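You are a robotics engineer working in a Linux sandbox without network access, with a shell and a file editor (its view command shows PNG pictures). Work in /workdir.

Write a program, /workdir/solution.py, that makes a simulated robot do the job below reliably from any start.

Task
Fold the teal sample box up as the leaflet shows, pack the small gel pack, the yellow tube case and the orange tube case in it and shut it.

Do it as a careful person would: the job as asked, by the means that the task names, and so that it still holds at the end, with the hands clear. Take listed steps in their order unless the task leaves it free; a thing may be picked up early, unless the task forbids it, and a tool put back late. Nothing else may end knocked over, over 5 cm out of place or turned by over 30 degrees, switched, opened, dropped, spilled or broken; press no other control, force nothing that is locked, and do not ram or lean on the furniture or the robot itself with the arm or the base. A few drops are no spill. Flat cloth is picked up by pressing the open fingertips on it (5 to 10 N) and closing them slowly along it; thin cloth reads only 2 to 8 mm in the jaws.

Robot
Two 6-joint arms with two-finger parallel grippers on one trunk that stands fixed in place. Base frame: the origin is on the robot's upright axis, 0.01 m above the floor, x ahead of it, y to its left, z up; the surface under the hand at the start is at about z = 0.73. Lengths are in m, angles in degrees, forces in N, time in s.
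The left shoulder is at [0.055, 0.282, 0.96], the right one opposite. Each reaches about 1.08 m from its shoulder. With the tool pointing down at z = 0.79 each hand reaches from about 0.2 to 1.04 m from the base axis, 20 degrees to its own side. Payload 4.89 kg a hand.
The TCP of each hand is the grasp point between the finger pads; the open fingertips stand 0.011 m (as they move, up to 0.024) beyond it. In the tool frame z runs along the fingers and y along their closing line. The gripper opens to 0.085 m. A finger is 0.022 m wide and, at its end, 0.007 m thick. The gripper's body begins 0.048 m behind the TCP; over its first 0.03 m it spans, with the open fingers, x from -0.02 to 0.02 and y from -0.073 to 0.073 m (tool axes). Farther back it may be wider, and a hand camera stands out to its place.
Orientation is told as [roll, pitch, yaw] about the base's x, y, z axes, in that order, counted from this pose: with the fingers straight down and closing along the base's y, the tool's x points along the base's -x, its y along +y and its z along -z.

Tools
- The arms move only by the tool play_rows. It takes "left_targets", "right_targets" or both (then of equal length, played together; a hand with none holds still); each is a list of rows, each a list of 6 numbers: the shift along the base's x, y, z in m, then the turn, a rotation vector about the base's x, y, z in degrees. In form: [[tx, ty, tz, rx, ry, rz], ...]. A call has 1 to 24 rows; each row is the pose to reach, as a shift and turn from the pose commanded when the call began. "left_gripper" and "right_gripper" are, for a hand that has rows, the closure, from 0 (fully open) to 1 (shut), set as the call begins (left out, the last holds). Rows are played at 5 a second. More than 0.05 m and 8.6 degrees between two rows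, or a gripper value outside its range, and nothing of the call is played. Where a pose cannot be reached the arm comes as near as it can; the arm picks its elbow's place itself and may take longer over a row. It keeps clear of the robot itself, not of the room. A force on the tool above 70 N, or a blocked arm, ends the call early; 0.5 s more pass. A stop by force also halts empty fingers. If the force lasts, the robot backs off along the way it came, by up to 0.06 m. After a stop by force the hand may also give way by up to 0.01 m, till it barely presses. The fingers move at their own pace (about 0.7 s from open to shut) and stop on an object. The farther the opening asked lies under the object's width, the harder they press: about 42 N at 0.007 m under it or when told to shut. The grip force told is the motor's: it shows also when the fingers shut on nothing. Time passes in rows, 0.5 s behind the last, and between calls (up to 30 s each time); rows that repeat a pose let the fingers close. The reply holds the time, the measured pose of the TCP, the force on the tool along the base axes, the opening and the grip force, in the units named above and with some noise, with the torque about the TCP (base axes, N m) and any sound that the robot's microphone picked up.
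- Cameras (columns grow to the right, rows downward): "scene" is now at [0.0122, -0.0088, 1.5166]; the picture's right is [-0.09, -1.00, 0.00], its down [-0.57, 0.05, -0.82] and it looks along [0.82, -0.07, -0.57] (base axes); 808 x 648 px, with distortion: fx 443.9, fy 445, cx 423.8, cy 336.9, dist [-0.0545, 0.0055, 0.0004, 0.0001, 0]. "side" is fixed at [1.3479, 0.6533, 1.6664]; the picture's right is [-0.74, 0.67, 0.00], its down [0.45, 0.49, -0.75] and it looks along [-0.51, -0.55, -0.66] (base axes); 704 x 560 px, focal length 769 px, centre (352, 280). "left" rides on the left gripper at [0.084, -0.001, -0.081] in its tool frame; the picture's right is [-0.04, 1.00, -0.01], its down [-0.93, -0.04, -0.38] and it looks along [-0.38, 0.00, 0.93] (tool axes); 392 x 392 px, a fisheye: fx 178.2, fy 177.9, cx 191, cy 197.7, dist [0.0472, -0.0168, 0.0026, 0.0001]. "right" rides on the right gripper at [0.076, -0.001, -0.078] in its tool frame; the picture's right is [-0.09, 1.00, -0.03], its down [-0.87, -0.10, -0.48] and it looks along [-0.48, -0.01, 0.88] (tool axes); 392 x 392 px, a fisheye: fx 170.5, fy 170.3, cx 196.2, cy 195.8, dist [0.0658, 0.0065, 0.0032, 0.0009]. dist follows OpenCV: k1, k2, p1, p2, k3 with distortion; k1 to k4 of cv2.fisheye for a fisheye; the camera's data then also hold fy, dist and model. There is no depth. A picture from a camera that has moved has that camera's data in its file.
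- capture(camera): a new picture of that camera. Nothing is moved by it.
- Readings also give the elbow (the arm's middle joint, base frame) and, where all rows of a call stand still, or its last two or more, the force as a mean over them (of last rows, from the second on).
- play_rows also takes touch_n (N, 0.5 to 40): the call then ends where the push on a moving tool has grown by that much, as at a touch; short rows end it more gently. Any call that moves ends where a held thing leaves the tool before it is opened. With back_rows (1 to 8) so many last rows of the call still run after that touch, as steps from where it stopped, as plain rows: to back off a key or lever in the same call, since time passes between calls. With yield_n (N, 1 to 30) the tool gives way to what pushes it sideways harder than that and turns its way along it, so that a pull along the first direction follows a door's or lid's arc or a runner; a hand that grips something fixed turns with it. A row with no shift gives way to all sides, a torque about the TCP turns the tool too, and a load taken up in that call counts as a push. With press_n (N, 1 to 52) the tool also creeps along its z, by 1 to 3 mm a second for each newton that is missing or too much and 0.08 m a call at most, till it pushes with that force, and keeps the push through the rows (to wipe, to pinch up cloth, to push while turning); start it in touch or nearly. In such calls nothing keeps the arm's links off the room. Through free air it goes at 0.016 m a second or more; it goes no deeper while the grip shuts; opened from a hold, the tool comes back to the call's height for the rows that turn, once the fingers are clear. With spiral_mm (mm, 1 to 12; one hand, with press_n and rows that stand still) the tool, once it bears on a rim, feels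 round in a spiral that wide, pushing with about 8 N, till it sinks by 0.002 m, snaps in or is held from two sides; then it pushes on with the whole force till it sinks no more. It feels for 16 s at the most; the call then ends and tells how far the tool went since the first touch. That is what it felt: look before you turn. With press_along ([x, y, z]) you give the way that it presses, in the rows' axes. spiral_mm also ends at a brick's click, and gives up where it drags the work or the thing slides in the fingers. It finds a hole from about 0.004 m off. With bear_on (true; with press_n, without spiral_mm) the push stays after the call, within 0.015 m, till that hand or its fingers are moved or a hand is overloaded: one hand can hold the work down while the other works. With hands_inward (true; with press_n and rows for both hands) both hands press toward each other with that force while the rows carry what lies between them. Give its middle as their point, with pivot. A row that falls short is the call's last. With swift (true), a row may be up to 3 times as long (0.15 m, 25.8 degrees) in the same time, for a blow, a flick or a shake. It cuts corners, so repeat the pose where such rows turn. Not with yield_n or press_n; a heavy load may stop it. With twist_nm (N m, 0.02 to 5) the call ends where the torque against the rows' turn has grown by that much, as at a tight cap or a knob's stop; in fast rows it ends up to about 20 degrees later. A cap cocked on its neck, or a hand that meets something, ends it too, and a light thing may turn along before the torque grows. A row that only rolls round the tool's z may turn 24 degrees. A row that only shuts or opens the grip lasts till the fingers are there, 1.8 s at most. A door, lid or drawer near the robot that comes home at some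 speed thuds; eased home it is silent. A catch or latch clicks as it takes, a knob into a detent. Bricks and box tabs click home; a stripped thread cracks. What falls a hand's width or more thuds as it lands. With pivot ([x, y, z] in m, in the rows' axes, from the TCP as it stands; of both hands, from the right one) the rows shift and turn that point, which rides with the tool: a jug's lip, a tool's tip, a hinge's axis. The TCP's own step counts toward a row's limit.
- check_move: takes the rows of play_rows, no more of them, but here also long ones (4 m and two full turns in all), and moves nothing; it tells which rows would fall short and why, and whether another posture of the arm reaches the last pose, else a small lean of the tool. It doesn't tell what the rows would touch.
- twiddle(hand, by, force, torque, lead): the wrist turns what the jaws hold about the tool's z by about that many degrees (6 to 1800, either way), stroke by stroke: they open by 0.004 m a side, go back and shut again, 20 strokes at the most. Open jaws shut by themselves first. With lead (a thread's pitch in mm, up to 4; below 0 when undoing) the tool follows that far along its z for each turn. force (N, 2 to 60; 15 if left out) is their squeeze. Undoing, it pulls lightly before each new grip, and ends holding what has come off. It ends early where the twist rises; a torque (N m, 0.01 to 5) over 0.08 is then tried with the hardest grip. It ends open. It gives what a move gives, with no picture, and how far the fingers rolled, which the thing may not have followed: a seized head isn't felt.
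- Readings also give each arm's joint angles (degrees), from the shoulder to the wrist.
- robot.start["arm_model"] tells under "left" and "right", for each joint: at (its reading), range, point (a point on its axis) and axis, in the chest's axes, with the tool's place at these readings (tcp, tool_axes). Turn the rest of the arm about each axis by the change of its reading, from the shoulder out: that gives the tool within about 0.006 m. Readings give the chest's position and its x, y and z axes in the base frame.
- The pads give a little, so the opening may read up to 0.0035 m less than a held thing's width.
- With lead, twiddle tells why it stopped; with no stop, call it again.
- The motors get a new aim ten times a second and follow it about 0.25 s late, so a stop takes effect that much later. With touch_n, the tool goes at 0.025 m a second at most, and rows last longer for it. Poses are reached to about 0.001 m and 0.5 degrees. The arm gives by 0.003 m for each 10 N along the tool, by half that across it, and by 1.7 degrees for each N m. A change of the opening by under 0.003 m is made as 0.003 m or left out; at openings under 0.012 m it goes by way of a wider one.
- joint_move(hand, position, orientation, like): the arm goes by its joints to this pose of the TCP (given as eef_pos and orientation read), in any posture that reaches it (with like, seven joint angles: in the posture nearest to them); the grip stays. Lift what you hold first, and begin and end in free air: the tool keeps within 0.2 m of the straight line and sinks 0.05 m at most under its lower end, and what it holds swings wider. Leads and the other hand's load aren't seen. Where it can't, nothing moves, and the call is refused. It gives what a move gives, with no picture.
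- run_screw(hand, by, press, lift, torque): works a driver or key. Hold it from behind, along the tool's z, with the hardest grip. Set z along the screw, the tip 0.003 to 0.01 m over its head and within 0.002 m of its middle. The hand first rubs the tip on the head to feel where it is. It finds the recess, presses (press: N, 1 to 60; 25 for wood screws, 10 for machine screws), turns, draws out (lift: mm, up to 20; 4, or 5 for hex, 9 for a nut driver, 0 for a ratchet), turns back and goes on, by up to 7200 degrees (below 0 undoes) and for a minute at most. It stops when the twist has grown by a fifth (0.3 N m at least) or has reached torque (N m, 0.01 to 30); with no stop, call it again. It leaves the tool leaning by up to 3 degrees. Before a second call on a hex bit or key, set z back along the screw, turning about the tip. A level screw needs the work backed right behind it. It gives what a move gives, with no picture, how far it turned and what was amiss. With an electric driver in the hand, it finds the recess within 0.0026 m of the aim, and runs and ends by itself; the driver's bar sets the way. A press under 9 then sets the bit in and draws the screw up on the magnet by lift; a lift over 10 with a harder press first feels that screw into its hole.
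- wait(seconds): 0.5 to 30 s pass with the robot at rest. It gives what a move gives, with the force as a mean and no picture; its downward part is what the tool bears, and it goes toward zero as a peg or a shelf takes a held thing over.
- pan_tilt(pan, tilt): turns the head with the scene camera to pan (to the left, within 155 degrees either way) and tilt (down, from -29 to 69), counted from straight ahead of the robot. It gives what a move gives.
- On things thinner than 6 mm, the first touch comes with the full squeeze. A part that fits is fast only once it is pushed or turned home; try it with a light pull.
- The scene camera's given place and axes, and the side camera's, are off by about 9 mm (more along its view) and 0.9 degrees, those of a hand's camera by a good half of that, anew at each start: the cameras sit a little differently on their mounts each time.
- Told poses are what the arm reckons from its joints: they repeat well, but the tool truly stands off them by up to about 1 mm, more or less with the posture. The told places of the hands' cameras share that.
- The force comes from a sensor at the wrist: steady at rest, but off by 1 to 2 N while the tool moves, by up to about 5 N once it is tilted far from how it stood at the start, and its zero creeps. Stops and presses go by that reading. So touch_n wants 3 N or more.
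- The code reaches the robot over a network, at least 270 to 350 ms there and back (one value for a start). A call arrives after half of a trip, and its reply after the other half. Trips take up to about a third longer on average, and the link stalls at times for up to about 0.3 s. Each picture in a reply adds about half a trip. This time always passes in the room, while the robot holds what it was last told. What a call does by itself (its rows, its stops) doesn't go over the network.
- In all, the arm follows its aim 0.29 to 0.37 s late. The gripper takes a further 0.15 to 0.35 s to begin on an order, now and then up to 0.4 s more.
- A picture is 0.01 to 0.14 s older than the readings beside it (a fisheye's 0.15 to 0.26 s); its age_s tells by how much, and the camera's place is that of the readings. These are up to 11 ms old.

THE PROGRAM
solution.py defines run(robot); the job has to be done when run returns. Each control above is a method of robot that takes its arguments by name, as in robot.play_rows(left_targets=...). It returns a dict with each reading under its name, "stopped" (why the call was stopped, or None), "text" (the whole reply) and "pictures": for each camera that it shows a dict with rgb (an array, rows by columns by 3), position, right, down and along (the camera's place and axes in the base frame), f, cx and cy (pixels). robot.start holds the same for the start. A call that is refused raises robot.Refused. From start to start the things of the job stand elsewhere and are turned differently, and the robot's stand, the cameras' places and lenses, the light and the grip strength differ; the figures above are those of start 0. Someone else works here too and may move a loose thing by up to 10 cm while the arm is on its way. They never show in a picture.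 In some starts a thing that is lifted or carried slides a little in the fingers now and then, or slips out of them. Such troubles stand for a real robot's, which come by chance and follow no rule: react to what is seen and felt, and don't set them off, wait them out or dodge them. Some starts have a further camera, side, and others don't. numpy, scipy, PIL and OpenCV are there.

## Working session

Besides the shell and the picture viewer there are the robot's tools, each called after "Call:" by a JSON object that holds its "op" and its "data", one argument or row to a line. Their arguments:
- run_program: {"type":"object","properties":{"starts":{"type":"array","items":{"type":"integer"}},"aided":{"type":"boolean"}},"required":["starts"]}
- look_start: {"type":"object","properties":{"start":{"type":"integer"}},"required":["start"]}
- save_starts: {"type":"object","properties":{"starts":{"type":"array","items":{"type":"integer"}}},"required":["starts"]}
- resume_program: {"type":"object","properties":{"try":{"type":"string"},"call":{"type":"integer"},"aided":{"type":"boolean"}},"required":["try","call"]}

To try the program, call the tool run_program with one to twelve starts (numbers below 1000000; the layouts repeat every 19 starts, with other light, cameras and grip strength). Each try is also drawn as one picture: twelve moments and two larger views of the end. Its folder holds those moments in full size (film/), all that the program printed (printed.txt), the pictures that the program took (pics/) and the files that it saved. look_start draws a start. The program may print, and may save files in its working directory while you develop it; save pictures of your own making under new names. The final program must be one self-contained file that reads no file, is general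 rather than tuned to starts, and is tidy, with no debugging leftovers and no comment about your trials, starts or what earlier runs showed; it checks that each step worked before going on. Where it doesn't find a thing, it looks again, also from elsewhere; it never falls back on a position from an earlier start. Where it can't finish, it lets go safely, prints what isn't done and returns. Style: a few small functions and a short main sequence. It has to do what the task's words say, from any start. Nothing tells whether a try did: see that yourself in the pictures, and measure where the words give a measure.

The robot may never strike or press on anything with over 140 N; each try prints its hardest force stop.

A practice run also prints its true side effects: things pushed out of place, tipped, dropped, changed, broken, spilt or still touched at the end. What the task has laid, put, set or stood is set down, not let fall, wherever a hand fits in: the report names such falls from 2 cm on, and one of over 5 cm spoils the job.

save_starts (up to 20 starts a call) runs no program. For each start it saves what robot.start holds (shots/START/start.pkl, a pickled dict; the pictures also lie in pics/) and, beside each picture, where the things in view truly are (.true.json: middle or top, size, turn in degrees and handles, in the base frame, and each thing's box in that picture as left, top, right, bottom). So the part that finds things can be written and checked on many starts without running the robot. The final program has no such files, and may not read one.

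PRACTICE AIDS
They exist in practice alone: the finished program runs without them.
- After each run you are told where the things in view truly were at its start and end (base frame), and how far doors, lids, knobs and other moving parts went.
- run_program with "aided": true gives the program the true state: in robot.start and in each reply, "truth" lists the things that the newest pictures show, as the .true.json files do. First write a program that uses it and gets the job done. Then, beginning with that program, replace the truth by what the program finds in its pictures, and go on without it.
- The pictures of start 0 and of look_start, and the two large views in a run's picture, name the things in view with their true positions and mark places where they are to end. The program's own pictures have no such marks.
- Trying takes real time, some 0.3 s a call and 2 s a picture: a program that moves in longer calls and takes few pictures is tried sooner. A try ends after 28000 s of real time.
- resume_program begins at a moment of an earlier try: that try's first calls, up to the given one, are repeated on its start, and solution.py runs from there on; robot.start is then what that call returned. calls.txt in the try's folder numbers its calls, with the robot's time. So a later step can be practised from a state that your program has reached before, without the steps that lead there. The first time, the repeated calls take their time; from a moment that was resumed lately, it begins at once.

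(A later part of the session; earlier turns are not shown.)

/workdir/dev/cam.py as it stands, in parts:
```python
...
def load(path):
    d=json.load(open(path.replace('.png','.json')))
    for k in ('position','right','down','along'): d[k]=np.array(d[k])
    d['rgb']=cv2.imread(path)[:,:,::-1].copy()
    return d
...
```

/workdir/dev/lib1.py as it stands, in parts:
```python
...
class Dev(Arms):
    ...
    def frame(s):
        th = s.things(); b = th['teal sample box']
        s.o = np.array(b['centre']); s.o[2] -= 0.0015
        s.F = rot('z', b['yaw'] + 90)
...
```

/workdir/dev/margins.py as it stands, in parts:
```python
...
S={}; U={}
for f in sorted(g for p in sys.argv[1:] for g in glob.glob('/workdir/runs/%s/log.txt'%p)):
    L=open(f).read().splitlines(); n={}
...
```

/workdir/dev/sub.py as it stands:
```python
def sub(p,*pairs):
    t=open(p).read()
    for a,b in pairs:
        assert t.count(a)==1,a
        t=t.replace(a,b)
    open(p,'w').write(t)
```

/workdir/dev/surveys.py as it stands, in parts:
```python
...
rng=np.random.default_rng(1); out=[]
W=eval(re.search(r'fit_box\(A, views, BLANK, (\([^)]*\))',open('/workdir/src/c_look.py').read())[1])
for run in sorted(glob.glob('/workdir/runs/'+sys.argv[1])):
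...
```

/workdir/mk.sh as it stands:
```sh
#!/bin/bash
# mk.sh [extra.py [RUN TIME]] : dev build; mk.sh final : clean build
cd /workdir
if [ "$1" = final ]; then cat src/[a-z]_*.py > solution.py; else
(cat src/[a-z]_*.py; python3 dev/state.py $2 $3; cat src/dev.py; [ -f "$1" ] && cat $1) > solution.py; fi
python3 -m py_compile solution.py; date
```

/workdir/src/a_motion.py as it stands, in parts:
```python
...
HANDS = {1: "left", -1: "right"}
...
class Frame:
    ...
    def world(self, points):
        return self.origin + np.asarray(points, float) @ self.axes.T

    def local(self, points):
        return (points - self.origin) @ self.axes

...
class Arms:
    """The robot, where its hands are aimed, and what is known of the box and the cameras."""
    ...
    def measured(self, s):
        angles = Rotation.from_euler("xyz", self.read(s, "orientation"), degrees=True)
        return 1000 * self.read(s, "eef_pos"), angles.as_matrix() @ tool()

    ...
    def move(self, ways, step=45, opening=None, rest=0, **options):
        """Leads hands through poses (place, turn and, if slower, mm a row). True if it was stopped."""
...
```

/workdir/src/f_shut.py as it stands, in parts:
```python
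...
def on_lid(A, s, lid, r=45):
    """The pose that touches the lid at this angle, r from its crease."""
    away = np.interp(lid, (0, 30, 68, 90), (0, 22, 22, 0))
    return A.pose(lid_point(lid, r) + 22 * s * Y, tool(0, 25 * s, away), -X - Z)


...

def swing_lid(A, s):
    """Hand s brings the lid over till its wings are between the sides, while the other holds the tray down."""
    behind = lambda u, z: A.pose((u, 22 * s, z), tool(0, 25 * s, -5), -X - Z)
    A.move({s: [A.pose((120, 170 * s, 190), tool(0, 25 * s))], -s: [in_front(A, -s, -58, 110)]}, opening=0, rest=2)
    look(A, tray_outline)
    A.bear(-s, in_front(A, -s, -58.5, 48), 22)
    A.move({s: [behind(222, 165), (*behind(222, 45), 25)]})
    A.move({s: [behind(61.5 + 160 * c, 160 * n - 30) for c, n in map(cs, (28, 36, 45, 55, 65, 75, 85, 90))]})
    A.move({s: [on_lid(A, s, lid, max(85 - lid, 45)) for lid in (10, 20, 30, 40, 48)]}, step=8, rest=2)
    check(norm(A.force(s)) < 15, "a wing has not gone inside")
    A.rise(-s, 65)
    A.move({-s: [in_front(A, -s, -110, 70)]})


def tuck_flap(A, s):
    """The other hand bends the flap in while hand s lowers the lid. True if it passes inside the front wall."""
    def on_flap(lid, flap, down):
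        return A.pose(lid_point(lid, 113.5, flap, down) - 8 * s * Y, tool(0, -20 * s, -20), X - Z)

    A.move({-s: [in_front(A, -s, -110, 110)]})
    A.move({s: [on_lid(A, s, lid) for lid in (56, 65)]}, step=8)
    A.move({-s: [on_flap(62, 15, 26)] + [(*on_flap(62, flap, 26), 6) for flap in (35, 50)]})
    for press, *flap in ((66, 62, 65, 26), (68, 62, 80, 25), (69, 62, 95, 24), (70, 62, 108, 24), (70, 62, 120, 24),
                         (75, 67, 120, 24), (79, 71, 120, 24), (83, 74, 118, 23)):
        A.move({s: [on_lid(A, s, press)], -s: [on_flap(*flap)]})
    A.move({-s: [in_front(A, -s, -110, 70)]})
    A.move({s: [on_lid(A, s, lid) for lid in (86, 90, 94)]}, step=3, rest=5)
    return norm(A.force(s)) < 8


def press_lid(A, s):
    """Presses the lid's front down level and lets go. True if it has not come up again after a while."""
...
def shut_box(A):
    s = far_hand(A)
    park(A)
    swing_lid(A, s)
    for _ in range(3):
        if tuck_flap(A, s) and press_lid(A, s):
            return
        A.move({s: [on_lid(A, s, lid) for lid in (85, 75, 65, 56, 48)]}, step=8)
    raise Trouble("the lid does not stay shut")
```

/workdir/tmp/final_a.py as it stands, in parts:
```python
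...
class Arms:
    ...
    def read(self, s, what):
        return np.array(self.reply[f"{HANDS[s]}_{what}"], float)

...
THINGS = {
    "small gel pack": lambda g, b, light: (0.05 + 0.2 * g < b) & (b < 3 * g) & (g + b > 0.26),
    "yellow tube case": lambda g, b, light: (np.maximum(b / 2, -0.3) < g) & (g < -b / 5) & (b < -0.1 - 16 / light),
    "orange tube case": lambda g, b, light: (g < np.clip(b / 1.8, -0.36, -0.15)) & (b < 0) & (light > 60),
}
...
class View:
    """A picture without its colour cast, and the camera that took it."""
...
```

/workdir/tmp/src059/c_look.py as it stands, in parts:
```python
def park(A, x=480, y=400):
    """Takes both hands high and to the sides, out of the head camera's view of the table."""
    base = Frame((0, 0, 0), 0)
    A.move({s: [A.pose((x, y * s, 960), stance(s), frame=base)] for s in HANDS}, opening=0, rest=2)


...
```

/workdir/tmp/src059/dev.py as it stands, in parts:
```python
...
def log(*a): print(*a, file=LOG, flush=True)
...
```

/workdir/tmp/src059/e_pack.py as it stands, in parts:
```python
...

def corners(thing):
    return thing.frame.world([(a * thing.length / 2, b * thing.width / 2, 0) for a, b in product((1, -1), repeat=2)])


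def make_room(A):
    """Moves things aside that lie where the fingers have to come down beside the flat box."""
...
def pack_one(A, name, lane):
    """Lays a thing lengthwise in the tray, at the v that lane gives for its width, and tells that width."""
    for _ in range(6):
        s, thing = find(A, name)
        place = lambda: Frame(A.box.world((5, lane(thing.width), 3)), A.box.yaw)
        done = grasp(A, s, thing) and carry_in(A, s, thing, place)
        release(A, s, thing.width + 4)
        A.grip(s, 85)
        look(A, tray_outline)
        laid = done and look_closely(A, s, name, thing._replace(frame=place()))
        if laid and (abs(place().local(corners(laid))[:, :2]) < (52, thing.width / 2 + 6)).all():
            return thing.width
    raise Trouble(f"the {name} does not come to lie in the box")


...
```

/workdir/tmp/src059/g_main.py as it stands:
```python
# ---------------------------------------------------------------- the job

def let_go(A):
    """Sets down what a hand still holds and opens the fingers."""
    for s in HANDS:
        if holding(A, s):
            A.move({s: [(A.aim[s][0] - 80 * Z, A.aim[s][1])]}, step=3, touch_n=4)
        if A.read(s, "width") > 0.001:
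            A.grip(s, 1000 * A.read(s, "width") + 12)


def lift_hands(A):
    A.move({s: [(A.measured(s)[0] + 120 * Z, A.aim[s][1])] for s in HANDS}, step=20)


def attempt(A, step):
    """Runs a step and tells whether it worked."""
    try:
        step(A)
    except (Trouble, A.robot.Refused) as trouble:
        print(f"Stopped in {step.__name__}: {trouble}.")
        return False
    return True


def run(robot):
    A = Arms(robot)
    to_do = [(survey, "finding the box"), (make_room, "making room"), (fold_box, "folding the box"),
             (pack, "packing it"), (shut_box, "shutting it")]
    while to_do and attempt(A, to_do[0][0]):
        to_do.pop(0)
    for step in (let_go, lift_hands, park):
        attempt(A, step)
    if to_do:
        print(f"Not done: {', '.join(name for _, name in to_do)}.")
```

```bash
cd /workdir && grep -A70 -m1 "swing_lid" runs/064_start92/log.txt | cut -c1-170
```

```text
607.5 swing_lid L(120 170 190) F(0.6 0.1 0.1) R(-50 -3 118) F(1.2 -1.1 -0.2)  
      fit True 20+6/38 26+16/57 26+12/38 moved (0.2 1.0 0.3) ERR (-0.7 1.0 0.4 0.0)
611.9 swing_lid/bear R(-52 -4 54) F(0.8 0.9 13.8) box(1 -1 1) y0 t0 
614.9 swing_lid L(233 16 49) F(0.7 -0.4 0.7)  
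617.5 swing_lid L(72 16 134) F(2.1 -0.3 0.4)  LID7
620.7 swing_lid L(39 14 78) F(2.6 -0.2 2.7)  BW91 LID45
622.1 swing_lid/rise R(-54 -4 70) F(0.5 -0.5 -1.0)  
623.4 swing_lid R(-102 -4 79) F(2.0 -0.7 -0.4)  
624.6 tuck_flap R(-102 -3 119) F(1.1 -1.2 -0.5) box(0 -1 1) y0 t0 
626.0 tuck_flap L(32 14 67) F(1.6 1.5 3.0)  LID60
628.1 tuck_flap R(-74 0 91) F(1.0 -0.3 0.2)  
629.3 tuck_flap L(31 14 66) F(1.0 0.1 3.2) R(-72 -0 85) F(0.5 -0.1 -0.1)  LID62 FL59
630.5 tuck_flap L(31 14 64) F(1.6 -0.4 2.2) R(-66 0 80) F(-1.0 -0.3 0.6)  LID65 FL66
631.7 tuck_flap L(31 14 64) F(3.4 -0.2 1.3) R(-62 -0 77) F(-2.4 -1.1 1.4)  BW88 LID69 FL72
632.8 tuck_flap L(31 14 64) F(4.9 0.5 2.8) R(-57 0 76) F(-3.5 -0.6 0.3)  BW84 LID73 FL83
634.0 tuck_flap L(31 14 64) F(4.8 0.5 3.1) R(-53 -0 74) F(-5.0 -2.0 1.1) box(2 -1 1) y1 t0 FL91
635.2 tuck_flap L(30 14 62) F(4.0 -0.0 4.6) R(-54 -0 67) F(-4.4 -2.6 2.6) box(3 0 1) y2 t0 LID77 FL89
636.4 tuck_flap L(30 14 62) F(5.5 0.3 11.3) R(-56 -0 62) F(-6.2 -1.6 7.5)  
637.5 tuck_flap L(31 15 63) F(5.1 -0.4 16.7) R(-57 -0 57) F(-4.1 -1.1 6.4)  WT86 IW93
638.9 tuck_flap R(-103 -3 78) F(1.1 -1.0 0.4)  
642.1 tuck_flap L(30 15 64) F(3.7 0.8 36.0)  
644.3 shut_box L(39 14 77) F(1.4 -0.0 0.1) box(3 -1 1) y2 t0 BW82 LID60 FL56
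645.4 tuck_flap R(-102 -3 118) F(0.7 -1.2 -0.4)  
647.0 tuck_flap L(31 14 67) F(1.3 0.5 2.3)  BW85 LID71
649.2 tuck_flap R(-75 -0 91) F(0.7 -1.0 0.5)  
650.4 tuck_flap L(31 14 66) F(0.9 0.1 1.8) R(-71 0 85) F(1.6 -1.1 0.1)  
651.5 tuck_flap L(30 14 64) F(1.0 -0.9 2.0) R(-67 0 81) F(0.3 -0.3 -0.3)  LID73
652.8 tuck_flap L(30 14 64) F(1.4 0.8 1.5) R(-61 0 77) F(0.2 -0.7 0.1)  
653.9 tuck_flap L(30 14 63) F(1.2 0.3 0.6) R(-56 -0 76) F(-0.8 0.0 0.6) box(4 -1 1) y2 t0 LID76
655.1 tuck_flap L(30 14 63) F(2.0 0.5 0.9) R(-51 0 75) F(-1.7 -0.6 1.0) box(7 -1 1) y2 t0 
656.3 tuck_flap L(29 15 60) F(1.3 0.1 -0.3) R(-53 0 67) F(0.5 -0.8 1.0) box(8 0 1) y2 t0 LID81
657.5 tuck_flap L(28 15 58) F(0.6 0.5 0.0) R(-54 0 59) F(0.2 -0.7 1.7) box(9 -1 1) y2 t0 LID84
658.7 tuck_flap L(28 16 56) F(0.5 0.3 1.6) R(-56 0 55) F(-0.1 0.6 3.3)  BW87 LID86 FL46
660.1 tuck_flap R(-102 -3 79) F(1.2 -0.5 -1.1)  
663.0 tuck_flap L(28 16 52) F(-0.9 -0.0 10.7)  LID89 FL28
665.2 shut_box L(39 13 77) F(0.7 0.3 0.7)  BW82 LID64 FL44
666.4 tuck_flap R(-102 -4 118) F(1.6 -0.6 -0.3)  
667.8 tuck_flap L(32 14 67) F(0.7 -0.1 1.0)  BW85 LID74
669.9 tuck_flap R(-75 -0 91) F(1.0 -1.3 0.6)  
671.0 tuck_flap L(32 14 66) F(0.6 -0.1 1.4) R(-72 1 85) F(0.7 -0.4 -0.1)  
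672.2 tuck_flap L(31 14 64) F(1.2 1.1 1.9) R(-66 0 80) F(0.4 -0.5 1.1)  
673.4 tuck_flap L(31 14 64) F(1.8 -0.2 1.0) R(-61 0 78) F(0.9 0.0 -0.4)  LID76
674.5 tuck_flap L(30 14 63) F(1.2 -0.5 1.3) R(-56 0 76) F(0.4 -1.5 -0.4)  
675.7 tuck_flap L(30 14 63) F(1.3 0.2 0.9) R(-51 -0 75) F(-0.7 -0.5 0.7) box(9 -1 1) y3 t0 LID78 FL50
676.9 tuck_flap L(29 14 60) F(0.6 -0.1 0.8) R(-53 0 66) F(0.9 -0.9 0.3) box(10 -1 1) y3 t0 LID81
678.1 tuck_flap L(29 15 58) F(1.1 -0.1 0.4) R(-54 0 60) F(0.4 -1.2 1.1) box(10 0 1) y3 t0 LID84
679.2 tuck_flap L(28 15 56) F(1.1 0.4 1.1) R(-56 -0 54) F(0.5 -0.7 1.7)  BW87 FL48
680.7 tuck_flap R(-102 -3 79) F(1.4 -0.6 0.3)  
683.7 tuck_flap L(28 15 52) F(0.1 -1.3 10.8)  LID89 FL26
685.8 shut_box L(39 14 77) F(1.0 -0.0 -0.1)  BW82 LID65 FL43
688.2 lift_hands L(39 14 197) F(0.6 0.5 -0.3) R(-103 -3 199) F(1.1 -0.7 -0.5)  BW52 LID53
692.4 park L(-4 250 214) F(-0.0 -0.1 0.0) R(-355 -469 215) F(0.6 -0.3 0.4)  
```

```bash
cd /workdir && for s in 90 91; do grep -A14 -m1 "tuck_flap" runs/064_start$s/log.txt | cut -c1-150; echo; done; cat > dev/tucks.py <<'EOF'
"""tucks.py PATTERN..: state of lid, flap and box through the first tuck of logged runs."""
import glob,re,sys
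for f in sorted(g for p in sys.argv[1:] for g in glob.glob('/workdir/runs/%s/log.txt'%p)):
    st={}; out=[]; k=0; box=''; err=''
    for l in open(f):
        st.update({a:int(b) for a,b in re.findall(r'\b(BW|LID|FL|WT|IW)(-?\d+)',l)})
        m=re.search(r'box\((\S+) (\S+) \S+\) y(\S+)',l)
        if m: box='%s,%s,y%s'%m.groups()
        m=re.search(r'fit True.*ERR \((\S+) \S+ (\S+)',l)
        if m and not k: err='eu%s ez%s'%m.groups()
        if 'tuck_flap' in l:
            k+=1
            F=re.findall(r'F\((\S+) \S+ (\S+)\)',l)
            if k==1: out.append('WT%d FL%d'%(st.get('WT',0),st.get('FL',0)))
            if k in (8,9,10): out.append('| %d+%d FL%d [%s] %s'%(st.get('BW',0),st.get('LID',0),st.get('FL',0),box,'/'.join('%.0f'%float(z) for x,z in F)))
            if k==13: out.append('| end %s'%F[0][1])
    if out: print(f[14:-8].replace('_start','/'),err,*out, k//13)
EOF
python3 dev/tucks.py '059_*' '064_*'
```

```text
600.6 tuck_flap R(-101 -3 118) F(-0.4 -1.1 0.7) box(0 -1 2) y0 t0 
602.0 tuck_flap L(31 14 67) F(0.8 1.6 4.3)  LID61
604.2 tuck_flap R(-74 1 91) F(-0.6 -0.4 1.4)  
605.5 tuck_flap L(31 14 67) F(0.3 1.1 3.7) R(-71 1 85) F(-1.2 -0.6 1.8)  FL58
606.8 tuck_flap L(31 14 65) F(1.7 1.0 3.3) R(-66 0 80) F(-2.2 -0.7 2.1)  LID65 FL67
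608.0 tuck_flap L(31 14 65) F(2.9 0.9 4.3) R(-61 1 78) F(-4.4 -1.3 1.9)  FL82
609.2 tuck_flap L(32 14 65) F(5.5 0.7 5.2) R(-57 1 76) F(-6.0 0.6 1.2) box(1 0 2) y0 t0 BW89 FL95
610.4 tuck_flap L(32 14 65) F(5.7 0.7 5.5) R(-51 1 74) F(-6.7 -1.9 1.4)  FL112
611.6 tuck_flap L(30 14 63) F(4.7 1.3 6.4) R(-53 1 66) F(-5.2 -0.6 1.5)  LID72
612.8 tuck_flap L(29 15 60) F(4.1 0.5 6.0) R(-55 1 58) F(-4.8 -0.6 1.2)  LID76
614.0 tuck_flap L(29 14 59) F(4.3 0.5 7.1) R(-56 0 52) F(-4.3 -0.7 1.4) box(1 -1 2) y0 t0 LID79 FL107
615.4 tuck_flap R(-101 -3 79) F(-0.0 -0.9 1.1) box(0 -2 2) y0 t0 LID81 FL94
618.4 tuck_flap L(27 15 49) F(0.5 0.2 4.5)  BW87 LID93 FL87
622.2 press_lid L(-23 15 50) F(-0.2 0.4 1.4)  
624.2 press_lid L(28 15 56) F(-0.6 0.8 1.5)  

558.3 tuck_flap R(-102 -3 119) F(0.2 -1.8 -1.8) box(-1 -1 1) y0 t0 
559.7 tuck_flap L(32 14 68) F(-0.1 0.5 3.9)  LID59
561.9 tuck_flap R(-75 0 91) F(0.4 -1.6 -0.8)  
563.0 tuck_flap L(32 14 66) F(-0.2 0.0 2.8) R(-72 1 85) F(-0.4 -1.3 0.1)  LID62 FL58
564.2 tuck_flap L(31 14 64) F(1.9 -0.4 2.8) R(-67 0 81) F(-1.6 -1.6 0.0)  LID64 FL69
565.4 tuck_flap L(32 14 64) F(1.8 0.3 2.9) R(-63 0 78) F(-3.0 -1.0 -0.2)  BW89 LID66 FL80
566.5 tuck_flap L(32 14 65) F(3.3 -1.3 5.1) R(-57 0 76) F(-4.5 -1.8 -0.4)  FL97
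567.6 tuck_flap L(33 14 65) F(4.9 -1.3 4.9) R(-52 0 75) F(-5.6 -2.2 -0.8)  FL111
568.8 tuck_flap L(32 14 63) F(4.7 0.2 4.3) R(-54 0 66) F(-4.3 -1.2 -0.7)  BW87 LID72
570.0 tuck_flap L(31 15 60) F(3.0 1.3 5.9) R(-56 0 58) F(-3.6 -0.7 -0.3)  LID77 FL109
571.1 tuck_flap L(30 15 59) F(4.1 1.1 7.1) R(-57 0 53) F(-3.8 -3.0 -1.2)  LID79 FL106
572.5 tuck_flap R(-102 -3 79) F(0.6 -2.0 -1.4)  LID81 FL94
575.5 tuck_flap L(28 16 49) F(-1.0 2.1 3.9)  LID93 FL86
579.2 press_lid L(-22 16 50) F(-0.8 -0.7 0.1)  
581.2 press_lid L(29 15 56) F(-1.0 0.0 -0.1)  

059/75 eu-0.8 ez-0.5 WT89 FL55 | 85+71 FL108 [0,0,y0] 5/0 | 85+75 FL108 [1,0,y0] 4/1 | 85+79 FL106 [1,0,y1] 4/1 | end 4.1 1
059/76 eu-1.0 ez-0.6 WT84 FL57 | 89+66 FL108 [0,0,y0] 1/4 | 86+73 FL106 [1,0,y0] -0/3 | 86+78 FL104 [1,1,y0] 1/4 | end 3.6 1
059/77 eu-1.0 ez-0.6 WT86 FL56 | 89+64 FL117 [-1,1,y0] -1/4 | 89+70 FL117 [-1,1,y0] -0/4 | 89+74 FL117 [-1,1,y0] -0/5 | end 3.8 1
059/78 eu-1.3 ez-0.2 WT86 FL55 | 89+64 FL115 [-2,0,y0] 7/-0 | 89+69 FL115 [-2,0,y0] 6/-0 | 89+73 FL115 [-2,0,y0] 6/0 | end 3.9 1
059/79 eu-1.0 ez0.2 WT84 FL57 | 88+66 FL113 [0,0,y1] 3/-1 | 88+71 FL113 [0,0,y1] 4/-0 | 88+75 FL113 [0,0,y1] 6/-0 | end 3.9 1
059/80 eu-1.0 ez-0.7 WT88 FL57 | 89+66 FL117 [-1,0,y0] 4/-2 | 89+71 FL117 [0,0,y0] 3/-1 | 87+76 FL114 [0,0,y1] 4/-1 | end 2.6 1
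059/81 eu-0.1 ez-1.1 WT83 FL56 | 91+64 FL122 [-1,1,y0] -1/5 | 89+70 FL120 [-1,1,y0] -0/6 | 89+75 FL118 [-1,1,y-1] -0/6 | end 5.4 1
059/82 eu-1.1 ez-0.3 WT85 FL57 | 89+64 FL122 [-2,1,y-1] -0/6 | 89+70 FL122 [-2,1,y-1] 0/5 | 89+74 FL122 [-2,1,y-1] 0/6 | end 4.6 1
059/83 eu-1.2 ez0.5 WT81 FL56 | 89+66 FL106 [1,1,y0] -1/4 | 89+72 FL106 [1,1,y0] -1/3 | 87+77 FL104 [1,1,y0] -1/4 | end 2.7 1
059/84 eu-1.1 ez0.7 WT85 FL55 | 89+63 FL114 [-2,0,y0] 7/0 | 89+69 FL116 [-2,0,y0] 5/0 | 89+74 FL116 [-2,0,y0] 6/0 | end 3.3 1
059/85 eu-1.2 ez0.0 WT82 FL55 | 85+71 FL103 [-1,1,y-1] 1/3 | 85+76 FL103 [1,1,y-1] 1/3 | 85+79 FL97 [2,1,y-2] 1/4 | end 3.3 1
059/86 eu-0.5 ez-0.1 WT86 FL56 | 89+64 FL118 [-1,-1,y0] 5/0 | 89+70 FL118 [-1,-1,y0] 4/1 | 89+75 FL116 [-1,-1,y0] 6/1 | end 3.8 1
064/103 eu-0.1 ez0.4 WT88 FL55 | 89+66 FL112 [-1,-1,y0] 5/-0 | 89+71 FL114 [-1,-1,y0] 5/0 | 87+76 FL111 [-1,-1,y0] 6/0 | end 4.1 1
064/87 eu-1.2 ez0.0 WT86 FL56 | 89+63 FL119 [-1,2,y0] -0/4 | 89+69 FL119 [-1,2,y0] -0/3 | 89+73 FL117 [-1,2,y0] -0/4 | end 2.4 1
064/88 eu0.1 ez0.1 WT81 FL56 | 89+65 FL114 [-2,1,y0] -0/5 | 89+69 FL114 [-2,1,y0] -0/5 | 89+74 FL112 [-2,1,y0] 0/6 | end 3.4 1
064/90 eu-1.0 ez-0.6 WT90 FL56 | 89+65 FL112 [1,0,y0] 6/1 | 89+72 FL112 [1,0,y0] 6/2 | 89+76 FL112 [1,0,y0] 6/1 | end 4.5 1
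064/91 eu-0.4 ez0.1 WT88 FL56 | 89+66 FL111 [-1,-1,y0] 5/-1 | 87+72 FL111 [-1,-1,y0] 4/-1 | 87+77 FL109 [-1,-1,y0] 6/-0 | end 3.9 1
064/92 eu-0.7 ez0.4 WT82 FL56 | 84+73 FL91 [2,-1,y1] 3/1 | 84+77 FL89 [3,0,y2] 5/3 | 84+77 FL89 [3,0,y2] 11/8 | end 36.0 3
064/93 eu-0.6 ez-0.2 WT81 FL55 | 89+66 FL113 [-1,0,y1] 5/-0 | 89+71 FL113 [-1,0,y1] 4/-0 | 86+76 FL111 [-1,0,y1] 6/0 | end 5.1 1
064/94 eu-0.6 ez-0.1 WT85 FL56 | 86+69 FL108 [-1,0,y1] 2/-0 | 86+74 FL108 [-1,0,y1] 3/0 | 86+78 FL106 [0,0,y1] 4/-0 | end 4.2 1
064/95 eu-0.4 ez-0.4 WT84 FL56 | 89+64 FL120 [-2,2,y-1] 1/7 | 89+69 FL123 [-2,2,y-1] 1/6 | 89+75 FL120 [-2,2,y-1] 1/6 | end 5.2 1
064/96 eu-0.7 ez-0.7 WT89 FL56 | 89+64 FL115 [-1,3,y0] 1/5 | 89+70 FL115 [-1,3,y0] 1/5 | 89+75 FL115 [-1,3,y0] 1/6 | end 5.0 1
064/97 eu-2.2 ez-0.5 WT86 FL56 | 87+67 FL105 [1,0,y0] 4/1 | 87+74 FL105 [1,0,y0] 4/0 | 87+78 FL103 [1,0,y0] 4/1 | end 3.2 1
```

```bash
cd /workdir && ls runs/064_start89/pics | tail -12; python3 - <<'EOF'
from PIL import Image
import glob
fs=sorted(glob.glob('/workdir/runs/064_start89/pics/*_left.png'))[-3:]
print(fs)
im=Image.new('RGB',(392*2*2,392*2))
for i,f in enumerate(fs[1:]): im.paste(Image.open(f).resize((784,784),Image.BICUBIC),(784*i,0))
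im.save('/workdir/tmp/v.png')
EOF
```

```text
331_scene.json
331_scene.png
333_left.json
333_left.png
335_left.json
335_left.png
341_scene.json
341_scene.png
342_left.json
342_left.png
343_right.json
343_right.png
['/workdir/runs/064_start89/pics/333_left.png', '/workdir/runs/064_start89/pics/335_left.png', '/workdir/runs/064_start89/pics/342_left.png']
```

View /workdir/tmp/v.png

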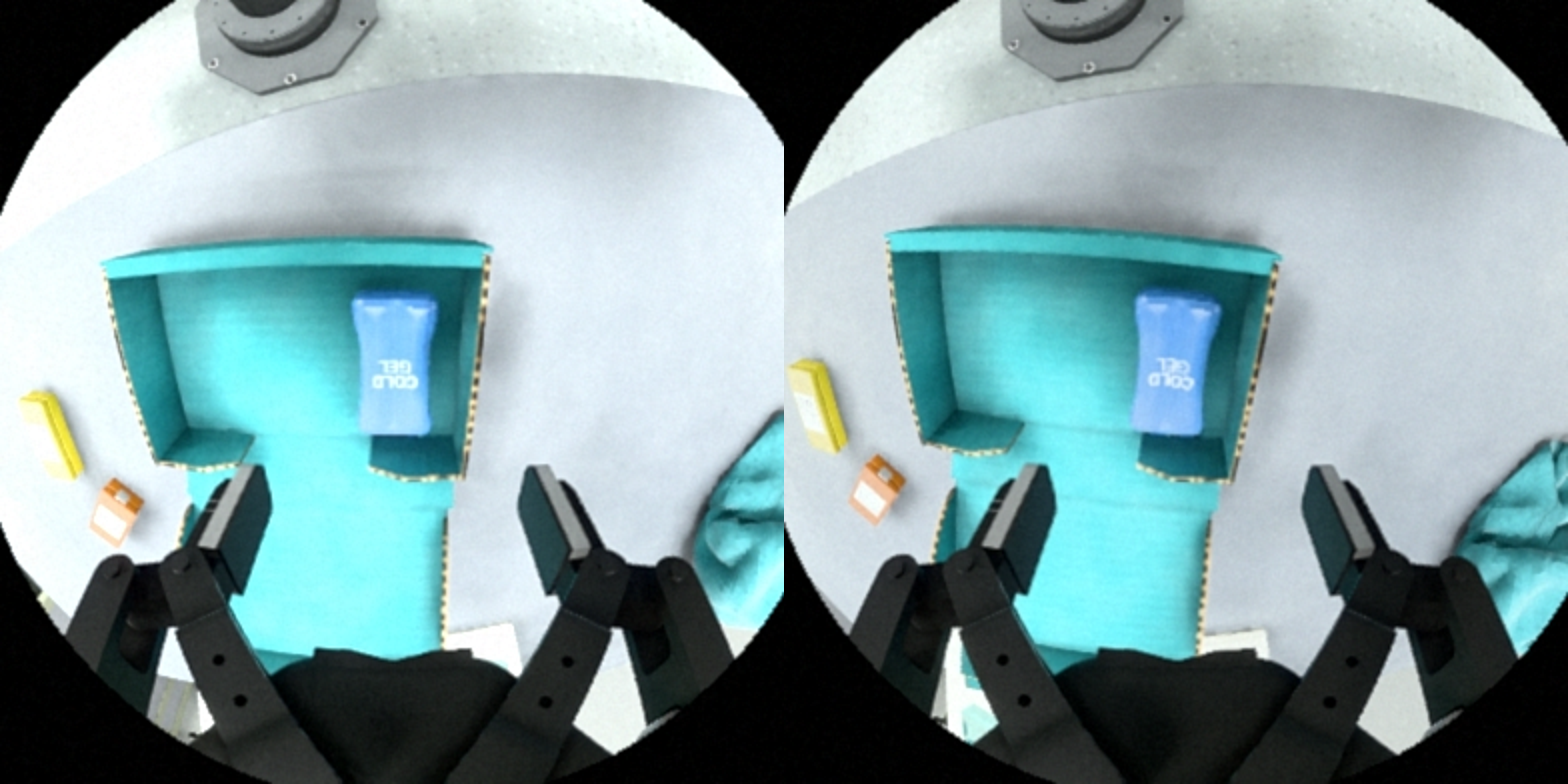

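```bash
cd /workdir && ls dev; cat > tmp/m1.py <<'EOF'
import json,sys,numpy as np
from PIL import Image
exec(open('/workdir/tmp/final_a.py').read())
class Rb:
    def __init__(s,f): s.f=f
    def capture(s,camera):
        d=json.load(open(s.f[:-4]+'.json')); d['rgb']=np.array(Image.open(s.f).convert('RGB')); return {'pictures':{camera:d}}
class A: mounts={c:np.zeros(6) for c in('scene','left','right')}
out=[]
for f in sys.argv[1:]:
    A.robot=Rb(f); v=View(A,'left'); m=THINGS['small gel pack'](*v.tint,v.light)
    rgb=v.data['rgb'].copy(); r2=rgb.copy(); r2[m]=(255,0,0)
    out.append(np.hstack([rgb[120:250,150:260],r2[120:250,150:260]]))
    for p in ((160,195),(200,180),(152,222),(150,228),(160,225),(145,220),(180,225),(140,200),(180,160)):
        print(p,rgb[p],v.tint[:,p[0],p[1]].round(2),m[p])
Image.fromarray(np.hstack(out)).resize((220*len(out)*3,390),0).save('/workdir/tmp/v.png')
EOF
python3 tmp/m1.py runs/064_start89/pics/335_left.png runs/064_start89/pics/342_left.png
```

```text
cam.py
closeups.py
devlog.py
dry.py
fits.py
ik.py
lib0.py
lib1.py
margins.py
motion.py
offline.py
run.py
state.py
steps.py
sub.py
surveys.py
truebox.json
tucks.py
view.py
(160, 195) [133 202 253] [0.32 0.18] True
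(200, 180) [135 225 252] [0.41 0.08] False
(152, 222) [11 77 84] [1.09 0.05] False
(150, 228) [19 82 87] [0.91 0.03] False
(160, 225) [11 74 80] [1.06 0.04] False
(145, 220) [19 88 96] [0.97 0.05] False
(180, 225) [ 38 106 114] [0.72 0.04] False
(140, 200) [12 77 84] [1.06 0.05] False
(180, 160) [ 99 224 231] [0.67 0.01] False
(160, 195) [111 174 246] [0.34 0.29] True
(200, 180) [152 200 251] [0.19 0.18] True
(152, 222) [15 73 79] [0.93 0.04] False
(150, 228) [15 69 73] [0.88 0.02] False
(160, 225) [13 69 73] [0.94 0.02] False
(145, 220) [13 76 81] [1.02 0.03] False
(180, 225) [31 90 92] [ 0.72 -0.01] False
(140, 200) [ 7 65 71] [1.09 0.04] False
(180, 160) [ 89 194 201] [0.62 0.01] False
```

View /workdir/tmp/v.png

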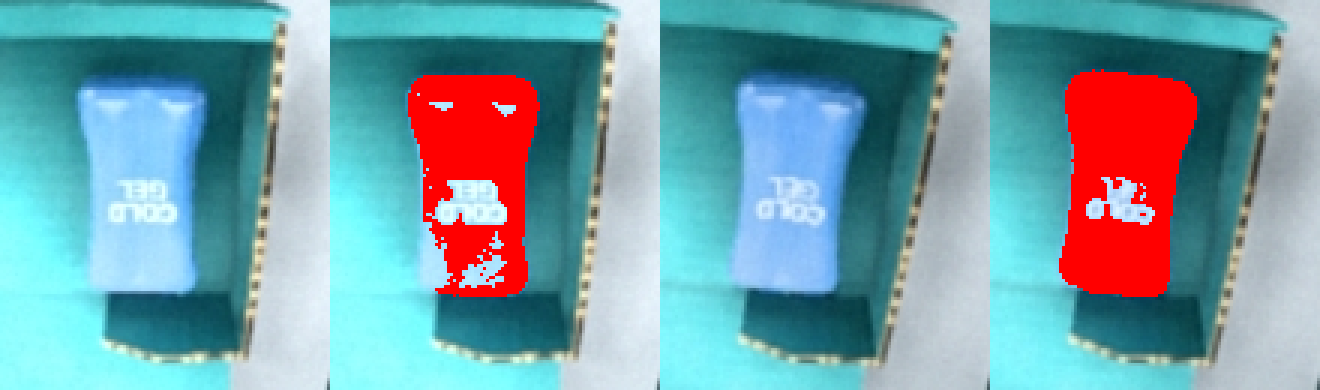

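```bash
cd /workdir && python3 - <<'EOF'
import sys; sys.path.insert(0,'dev')
from sub import sub
sub('src/e_pack.py',
('''def corners(thing):
    return thing.frame.world([(a * thing.length / 2, b * thing.width / 2, 0) for a, b in product((1, -1), repeat=2)])


''',''),
('''(abs(place().local(corners(laid))[:, :2]) < (52, thing.width / 2 + 6)).all():''',
 '''(abs(place().local(laid.frame.origin)[:2]) < (52 - laid.length / 2, 10)).all():'''))
sub('src/f_shut.py',
('''for lid in (56, 65)]}, step=8)
    A.move({-s: [on_flap(62, 15, 26)] + [(*on_flap(62, flap, 26), 6) for flap in (35, 50)]})
    for press, *flap in ((66, 62, 65, 26), (68, 62, 80, 25), (69, 62, 95, 24), (70, 62, 108, 24), (70, 62, 120, 24),
                         (75, 67, 120, 24), (79, 71, 120, 24), (83, 74, 118, 23)):
''','''for lid in (56, 68)]}, step=8)
    A.move({-s: [on_flap(63, 15, 27)] + [(*on_flap(63, flap, 27), 6) for flap in (35, 50)]})
    for press, *flap in ((69, 63, 65, 27), (70, 62, 80, 26), (71, 61, 95, 25), (72, 60, 110, 25), (72, 60, 124, 25),
                         (77, 65, 123, 25), (81, 69, 122, 25), (84, 73, 120, 24)):
'''),
('''    park(A)
    swing_lid(A, s)
    for _ in range(3):
        if tuck_flap(A, s) and press_lid(A, s):
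            return
        A.move({s: [on_lid(A, s, lid) for lid in (85, 75, 65, 56, 48)]}, step=8)
''','''    for _ in range(3):
        park(A)
        swing_lid(A, s)
        if tuck_flap(A, s) and press_lid(A, s):
            return
        A.move({s: [on_lid(A, s, lid) for lid in (85, 75, 65, 56, 48)]}, step=8)
        lift_hands(A)
'''))
sub('src/g_main.py',('''def lift_hands(A):
    A.move({s: [(A.measured(s)[0] + 120 * Z, A.aim[s][1])] for s in HANDS}, step=20)


''',''))
sub('src/c_look.py',('''def park(A, x=480''','''def lift_hands(A):
    A.move({s: [(A.measured(s)[0] + 120 * Z, A.aim[s][1])] for s in HANDS}, step=20)


def park(A, x=480'''))
EOF
grep -c corners src/*.py; cat dev/state.py; grep -B4 -m1 swing_lid runs/064_start92/log.txt | cut -c1-120; awk '$2>595 && $2<609' runs/064_start92/calls.txt
cat > tmp/x3.py <<'EOF'

def run(robot):
    A = Arms(robot)
    attempt(A, shut_box)
    lift_hands(A)
EOF
```

```text
src/a_motion.py:0
src/b_vision.py:0
src/c_look.py:0
src/d_fold.py:0
src/dev.py:0
src/e_pack.py:0
src/f_shut.py:0
src/g_main.py:0
import sys, glob, json
st=None
if len(sys.argv)>2:
    run=sorted(glob.glob('/workdir/runs/%s*'%sys.argv[1]))[-1]
    t=float(sys.argv[2])
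    calls=[l.split() for l in open(run+'/calls.txt')]
    c=min(calls,key=lambda c:abs(float(c[1])-t))
    try:
        rows=[json.loads(l) for l in open(run+'/aims.txt')]
        r=min(rows,key=lambda r:abs(r[0]-t))
        if abs(r[0]-t)<0.2: st=r[1]
    except FileNotFoundError: pass
    print(run,'call',c[0],'state',st is not None,file=sys.stderr)
print('STATE =',repr(st))
596.7 pack_one/grip R(3 -4 95) F(0.8 0.2 -0.5) w85.1 g0  
      fit True 24+10/56 0+13/15 26+31/58 moved (-0.0 0.2 -0.0) ERR (-0.9 -0.0 0.4 -0.2)
      spot right ora (5 -6) y0 66x33.0 ERR (-2.0 1.0 11.1) y-0.7 (33 70 21)
603.3 park L(-5 252 214) F(0.1 0.3 -0.1) R(-353 -470 214) F(0.4 0.2 0.0)  
607.5 swing_lid L(120 170 190) F(0.6 0.1 0.1) R(-50 -3 118) F(1.2 -1.1 -0.2)  
297 596.7 s play_rows
298 597.0 s capture
299 597.6 s capture
300 598.3 s capture
301 598.9 s capture
302 603.3 s play_rows
303 607.5 s play_rows
304 607.9 s capture
305 608.4 s capture
```

```bash
cd /workdir && ./mk.sh tmp/x3.py 064_start92 603.3
```

```text
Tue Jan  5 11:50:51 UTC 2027/workdir/runs/064_start92 call 302 state True
```

Call:
{"op": "resume_program", "data": {
  "try": "064_start92",
  "call": 302,
  "aided": true
}}

```text
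start 92: the program ran to its end; ended at 673 s after 36 calls; force stops 0; side effects: none; picture: runs/065_start92/film.png
truly, at the start (base frame, m): teal sample box middle [0.651, 0.208, 0.747], turned -64.0 degrees; small gel pack middle [0.617, 0.404, 0.756]; teal sample box inside top [0.652, 0.208, 0.749], turned -64.0 degrees; yellow tube case middle [0.751, -0.049, 0.757], turned -169.0 degrees; orange tube case middle [0.577, -0.072, 0.757], turned 55.0 degrees; teal sample box left side middle [0.601, 0.31, 0.747], turned to 0.0 degrees (shut 90.0, open 0.0); teal sample box left front ear middle [0.523, 0.272, 0.747], turned to -0.0 degrees (shut 90.0, open 0.0); teal sample box left back ear middle [0.676, 0.347, 0.747], turned to 0.0 degrees (shut 90.0, open 0.0); teal sample box front wall middle [0.575, 0.171, 0.747], turned to -0.0 degrees (shut 90.0, open 0.0); teal sample box wall top middle [0.552, 0.159, 0.747], turned to -0.0 degrees (shut 90.0, open 0.0); teal sample box inner wall middle [0.529, 0.148, 0.747], turned to 0.0 degrees (shut 90.0, open 0.0); teal sample box back wall middle [0.726, 0.245, 0.747], turned to -0.0 degrees (shut 90.0, open 0.0); teal sample box left lid wing middle [0.754, 0.374, 0.747], turned to 0.0 degrees (shut 90.0, open 0.0); teal sample box right front ear middle [0.623, 0.067, 0.747], turned to -0.0 degrees (shut 90.0, open 0.0); teal sample box lid middle [0.797, 0.28, 0.747], turned to -0.0 degrees (shut 90.0, open 0.0); teal sample box right side middle [0.701, 0.105, 0.747], turned to 0.0 degrees (shut 90.0, open 0.0)
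truly, at the end (base frame, m): teal sample box middle [0.591, 0.175, 0.747], turned -60.0 degrees; small gel pack middle [0.569, 0.225, 0.759]; teal sample box inside top [0.593, 0.176, 0.749], turned -60.0 degrees; yellow tube case middle [0.623, 0.126, 0.76], turned 119.0 degrees; orange tube case middle [0.596, 0.172, 0.76], turned -61.0 degrees; teal sample box lid flap middle [0.636, 0.2, 0.903], turned to 44.8 degrees (shut 90.0, open 0.0); teal sample box lid middle [0.659, 0.214, 0.838], turned to 50.1 degrees (shut 90.0, open 0.0); teal sample box wall top middle [0.541, 0.146, 0.793], turned to 82.6 degrees (shut 90.0, open 0.0); teal sample box left lid wing middle [0.603, 0.279, 0.837], turned to 97.0 degrees (shut 90.0, open 0.0); teal sample box inner wall middle [0.544, 0.148, 0.771], turned to 96.4 degrees (shut 90.0, open 0.0); teal sample box front wall middle [0.538, 0.144, 0.77], turned to 89.4 degrees (shut 90.0, open 0.0); teal sample box right lid wing middle [0.687, 0.132, 0.837], turned to 97.1 degrees (shut 90.0, open 0.0); teal sample box right front ear middle [0.572, 0.092, 0.769], turned to 89.6 degrees (shut 90.0, open 0.0); teal sample box left front ear middle [0.51, 0.2, 0.769], turned to 89.6 degrees (shut 90.0, open 0.0); teal sample box right side middle [0.636, 0.096, 0.77], turned to 91.7 degrees (shut 90.0, open 0.0); teal sample box left side middle [0.546, 0.254, 0.77], turned to 91.7 degrees (shut 90.0, open 0.0)
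truly, parts that move: teal sample box left side turns from 90 (shut) to 0 (open) degrees: 0 at the start, 0 to 149.4 on the way, 91.7 at the end; teal sample box left front ear turns from 90 (shut) to 0 (open) degrees: -0 at the start, -40.1 to 128.9 on the way, 89.6 at the end; teal sample box left back ear turns from 90 (shut) to 0 (open) degrees: 0 at the start, -40 to 166.7 on the way, 95.4 at the end; teal sample box front wall turns from 90 (shut) to 0 (open) degrees: -0 at the start, -0 to 90.6 on the way, 89.4 at the end; teal sample box wall top turns from 90 (shut) to 0 (open) degrees: -0 at the start, -0 to 98.3 on the way, 82.6 at the end; teal sample box inner wall turns from 90 (shut) to 0 (open) degrees: 0 at the start, -1.5 to 108.8 on the way, 96.4 at the end; teal sample box back wall turns from 90 (shut) to 0 (open) degrees: -0 at the start, -0.2 to 90.6 on the way, 65.7 at the end; teal sample box left lid wing turns from 90 (shut) to 0 (open) degrees: 0 at the start, 0 to 172 on the way, 97 at the end
Stopped in shut_box: a wing has not gone inside.
```

```bash
cd /workdir; cut -c1-150 runs/065_*/log.txt
```

```text
604.9 park L(-5 252 214) F(0.0 0.1 -0.4) R(-353 -469 213) F(0.5 0.4 0.0) box(1 0 1) y0 t0 LS90 LFE90 RFE90 LBE88 FW89 WT83 IW96 BW34 LW97 FL56
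609.0 swing_lid L(120 170 189) F(0.7 -0.2 0.3) R(-50 -3 118) F(1.1 -1.2 -0.2)  RS90 RBE88
      fit True 20+6/38 26+16/53 26+11/38 moved (0.3 0.9 0.2) ERR (-0.6 0.9 0.4 -0.0)
613.4 swing_lid/bear R(-52 -3 54) F(1.1 -1.2 14.5) box(1 -1 1) y0 t0 
616.3 swing_lid L(232 16 49) F(0.5 -0.0 0.6)  RW97
618.9 swing_lid L(72 16 134) F(1.7 -0.0 0.3)  LID7
622.1 swing_lid L(39 14 78) F(2.2 -0.5 3.4)  LBE90 BW91 LID45
623.5 swing_lid/rise R(-53 -4 71) F(1.0 -0.4 -0.7)  
624.8 swing_lid R(-102 -3 79) F(1.2 -1.1 -0.3) box(0 -1 1) y0 t0 RBE90
626.0 tuck_flap R(-102 -3 119) F(0.8 -0.7 0.2) box(-2 -1 1) y0 t0 
627.6 tuck_flap L(31 14 65) F(0.8 -0.9 3.7)  LID64
629.7 tuck_flap R(-76 -0 88) F(0.6 -0.5 0.0)  
631.0 tuck_flap L(31 14 64) F(0.9 -0.1 3.3) R(-73 0 82) F(0.4 -0.6 1.5)  
632.3 tuck_flap L(30 15 63) F(0.5 -0.4 0.8) R(-67 0 80) F(-0.5 -0.1 1.5)  LID67 FL59
633.6 tuck_flap L(30 15 63) F(1.9 0.6 1.8) R(-61 0 78) F(-1.8 -0.0 0.4) box(-1 0 1) y0 t0 BW86 LID73 FL63
634.7 tuck_flap L(30 14 62) F(1.5 0.5 1.1) R(-54 0 79) F(-1.5 -0.4 0.6) box(1 -1 1) y1 t0 LID76 FL60
635.9 tuck_flap L(30 14 62) F(1.3 0.4 1.4) R(-49 0 77) F(-1.1 -0.1 0.3) box(6 -1 1) y2 t0 LID78 FL57
637.1 tuck_flap L(29 15 59) F(1.1 0.2 0.3) R(-50 0 69) F(1.0 -0.6 1.3)  LID81
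638.3 tuck_flap L(28 15 56) F(0.9 -0.2 0.1) R(-53 0 62) F(1.5 -0.3 1.1)  BW88 LID84 FL54
639.5 tuck_flap L(28 15 54) F(1.0 0.1 0.0) R(-55 0 56) F(1.5 -0.5 3.6)  FL41
641.0 tuck_flap R(-102 -4 78) F(1.0 -0.9 -0.7)  BW90 FL44
644.0 tuck_flap L(28 16 52) F(1.3 0.6 11.2)  LID86 FL32
646.1 shut_box L(40 14 77) F(1.4 -0.3 -0.2)  BW82 LID64 FL44
648.5 lift_hands L(39 15 197) F(1.0 0.4 -0.2) R(-102 -4 199) F(1.0 -1.4 -0.7)  LBE88 BW52 LID50
652.7 park L(-4 251 213) F(0.2 0.1 0.0) R(-355 -469 214) F(0.6 0.3 0.6)  
657.0 swing_lid L(120 171 190) F(0.4 -0.2 0.3) R(-50 -3 118) F(1.0 -0.7 -1.0)  
      fit True 20+6/26 26+16/50 26+9/36 moved (5.7 0.4 2.2) ERR (-0.6 1.1 0.4 0.1)
661.4 swing_lid/bear R(-52 -3 54) F(0.8 1.4 12.8) box(1 -1 1) y0 t0 RBE88
664.4 swing_lid L(232 16 49) F(0.6 0.1 0.9)  
667.0 swing_lid L(72 16 134) F(1.0 -0.2 0.6)  
670.2 swing_lid L(49 14 94) F(19.9 -1.0 36.5)  RS92 LBE95 BW66 LID63 LW102
672.6 lift_hands L(48 15 213) F(0.8 0.2 -0.6) R(-53 -4 174) F(1.3 -0.5 -0.6) box(-8 -1 1) y2 t0 LS92 LID50 LW97
```

```bash
cd /workdir; python3 - <<'EOF'
import sys; sys.path.insert(0,'dev')
from sub import sub
sub('src/f_shut.py',
('''for lid in (56, 68)]}, step=8)
    A.move({-s: [on_flap(63, 15, 27)] + [(*on_flap(63, flap, 27), 6) for flap in (35, 50)]})
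    for press, *flap in ((69, 63, 65, 27), (70, 62, 80, 26), (71, 61, 95, 25), (72, 60, 110, 25), (72, 60, 124, 25),
                         (77, 65, 123, 25), (81, 69, 122, 25), (84, 73, 120, 24)):
''','''for lid in (56, 65)]}, step=8)
    A.move({-s: [on_flap(61, 15, 30)] + [(*on_flap(61, flap, 30), 6) for flap in (35, 50)]})
    for press, *flap in ((66, 62, 65, 30), (67, 62, 80, 30), (68, 63, 95, 29), (69, 63, 108, 28), (69, 63, 119, 28),
                         (74, 68, 118, 28), (79, 71, 118, 27), (83, 74, 118, 23)):
'''),
('''    for _ in range(3):
        park(A)
''','''    for _ in range(1):
        park(A)
'''))
EOF
./mk.sh tmp/x3.py 064_start92 603.3
```

```text
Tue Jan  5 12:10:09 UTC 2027/workdir/runs/064_start92 call 302 state True
```

Call:
{"op": "resume_program", "data": {
  "try": "064_start92",
  "call": 302,
  "aided": true
}}

```text
start 92: the program ran to its end; ended at 664 s after 32 calls; force stops 0; side effects: none; picture: runs/066_start92/film.png
truly, at the start (base frame, m): teal sample box middle [0.651, 0.208, 0.747], turned -64.0 degrees; small gel pack middle [0.617, 0.404, 0.756]; teal sample box inside top [0.652, 0.208, 0.749], turned -64.0 degrees; yellow tube case middle [0.751, -0.049, 0.757], turned -169.0 degrees; orange tube case middle [0.577, -0.072, 0.757], turned 55.0 degrees; teal sample box left side middle [0.601, 0.31, 0.747], turned to 0.0 degrees (shut 90.0, open 0.0); teal sample box left front ear middle [0.523, 0.272, 0.747], turned to -0.0 degrees (shut 90.0, open 0.0); teal sample box left back ear middle [0.676, 0.347, 0.747], turned to 0.0 degrees (shut 90.0, open 0.0); teal sample box front wall middle [0.575, 0.171, 0.747], turned to -0.0 degrees (shut 90.0, open 0.0); teal sample box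 wall top middle [0.552, 0.159, 0.747], turned to -0.0 degrees (shut 90.0, open 0.0); teal sample box inner wall middle [0.529, 0.148, 0.747], turned to 0.0 degrees (shut 90.0, open 0.0); teal sample box back wall middle [0.726, 0.245, 0.747], turned to -0.0 degrees (shut 90.0, open 0.0); teal sample box left lid wing middle [0.754, 0.374, 0.747], turned to 0.0 degrees (shut 90.0, open 0.0); teal sample box right front ear middle [0.623, 0.067, 0.747], turned to -0.0 degrees (shut 90.0, open 0.0); teal sample box lid middle [0.797, 0.28, 0.747], turned to -0.0 degrees (shut 90.0, open 0.0); teal sample box right side middle [0.701, 0.105, 0.747], turned to 0.0 degrees (shut 90.0, open 0.0)
truly, at the end (base frame, m): teal sample box middle [0.593, 0.176, 0.747], turned -64.0 degrees; small gel pack middle [0.573, 0.227, 0.759]; teal sample box inside top [0.594, 0.177, 0.749], turned -64.0 degrees; yellow tube case middle [0.622, 0.125, 0.76], turned 116.0 degrees; orange tube case middle [0.597, 0.173, 0.76], turned -64.0 degrees; teal sample box lid middle [0.599, 0.179, 0.792], turned to 93.0 degrees (shut 90.0, open 0.0); teal sample box wall top middle [0.54, 0.15, 0.793], turned to 82.6 degrees (shut 90.0, open 0.0); teal sample box back wall middle [0.649, 0.204, 0.77], turned to 87.2 degrees (shut 90.0, open 0.0); teal sample box left lid wing middle [0.559, 0.254, 0.776], turned to 96.9 degrees (shut 90.0, open 0.0); teal sample box left back ear middle [0.616, 0.261, 0.77], turned to 89.4 degrees (shut 90.0, open 0.0); teal sample box left side middle [0.552, 0.258, 0.77], turned to 89.9 degrees (shut 90.0, open 0.0); teal sample box lid flap middle [0.548, 0.154, 0.774], turned to 86.5 degrees (shut 90.0, open 0.0); teal sample box inner wall middle [0.544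, 0.152, 0.771], turned to 96.4 degrees (shut 90.0, open 0.0); teal sample box front wall middle [0.538, 0.148, 0.77], turned to 89.4 degrees (shut 90.0, open 0.0); teal sample box right back ear middle [0.675, 0.143, 0.77], turned to 89.4 degrees (shut 90.0, open 0.0); teal sample box right lid wing middle [0.635, 0.102, 0.776], turned to 97.0 degrees (shut 90.0, open 0.0)
truly, parts that move: teal sample box left side turns from 90 (shut) to 0 (open) degrees: 0 at the start, 0 to 89.9 on the way, 89.9 at the end; teal sample box left front ear turns from 90 (shut) to 0 (open) degrees: -0 at the start, -0 to -0 on the way, -0 at the end; teal sample box left back ear turns from 90 (shut) to 0 (open) degrees: 0 at the start, 0 to 90.1 on the way, 89.4 at the end; teal sample box front wall turns from 90 (shut) to 0 (open) degrees: -0 at the start, -0 to 89.4 on the way, 89.4 at the end; teal sample box wall top turns from 90 (shut) to 0 (open) degrees: -0 at the start, -0 to 82.6 on the way, 82.6 at the end; teal sample box inner wall turns from 90 (shut) to 0 (open) degrees: 0 at the start, 0 to 96.4 on the way, 96.4 at the end; teal sample box back wall turns from 90 (shut) to 0 (open) degrees: -0 at the start, -0 to 90.6 on the way, 87.2 at the end; teal sample box left lid wing turns from 90 (shut) to 0 (open) degrees: 0 at the start, 0 to 97 on the way, 96.9 at the end
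```

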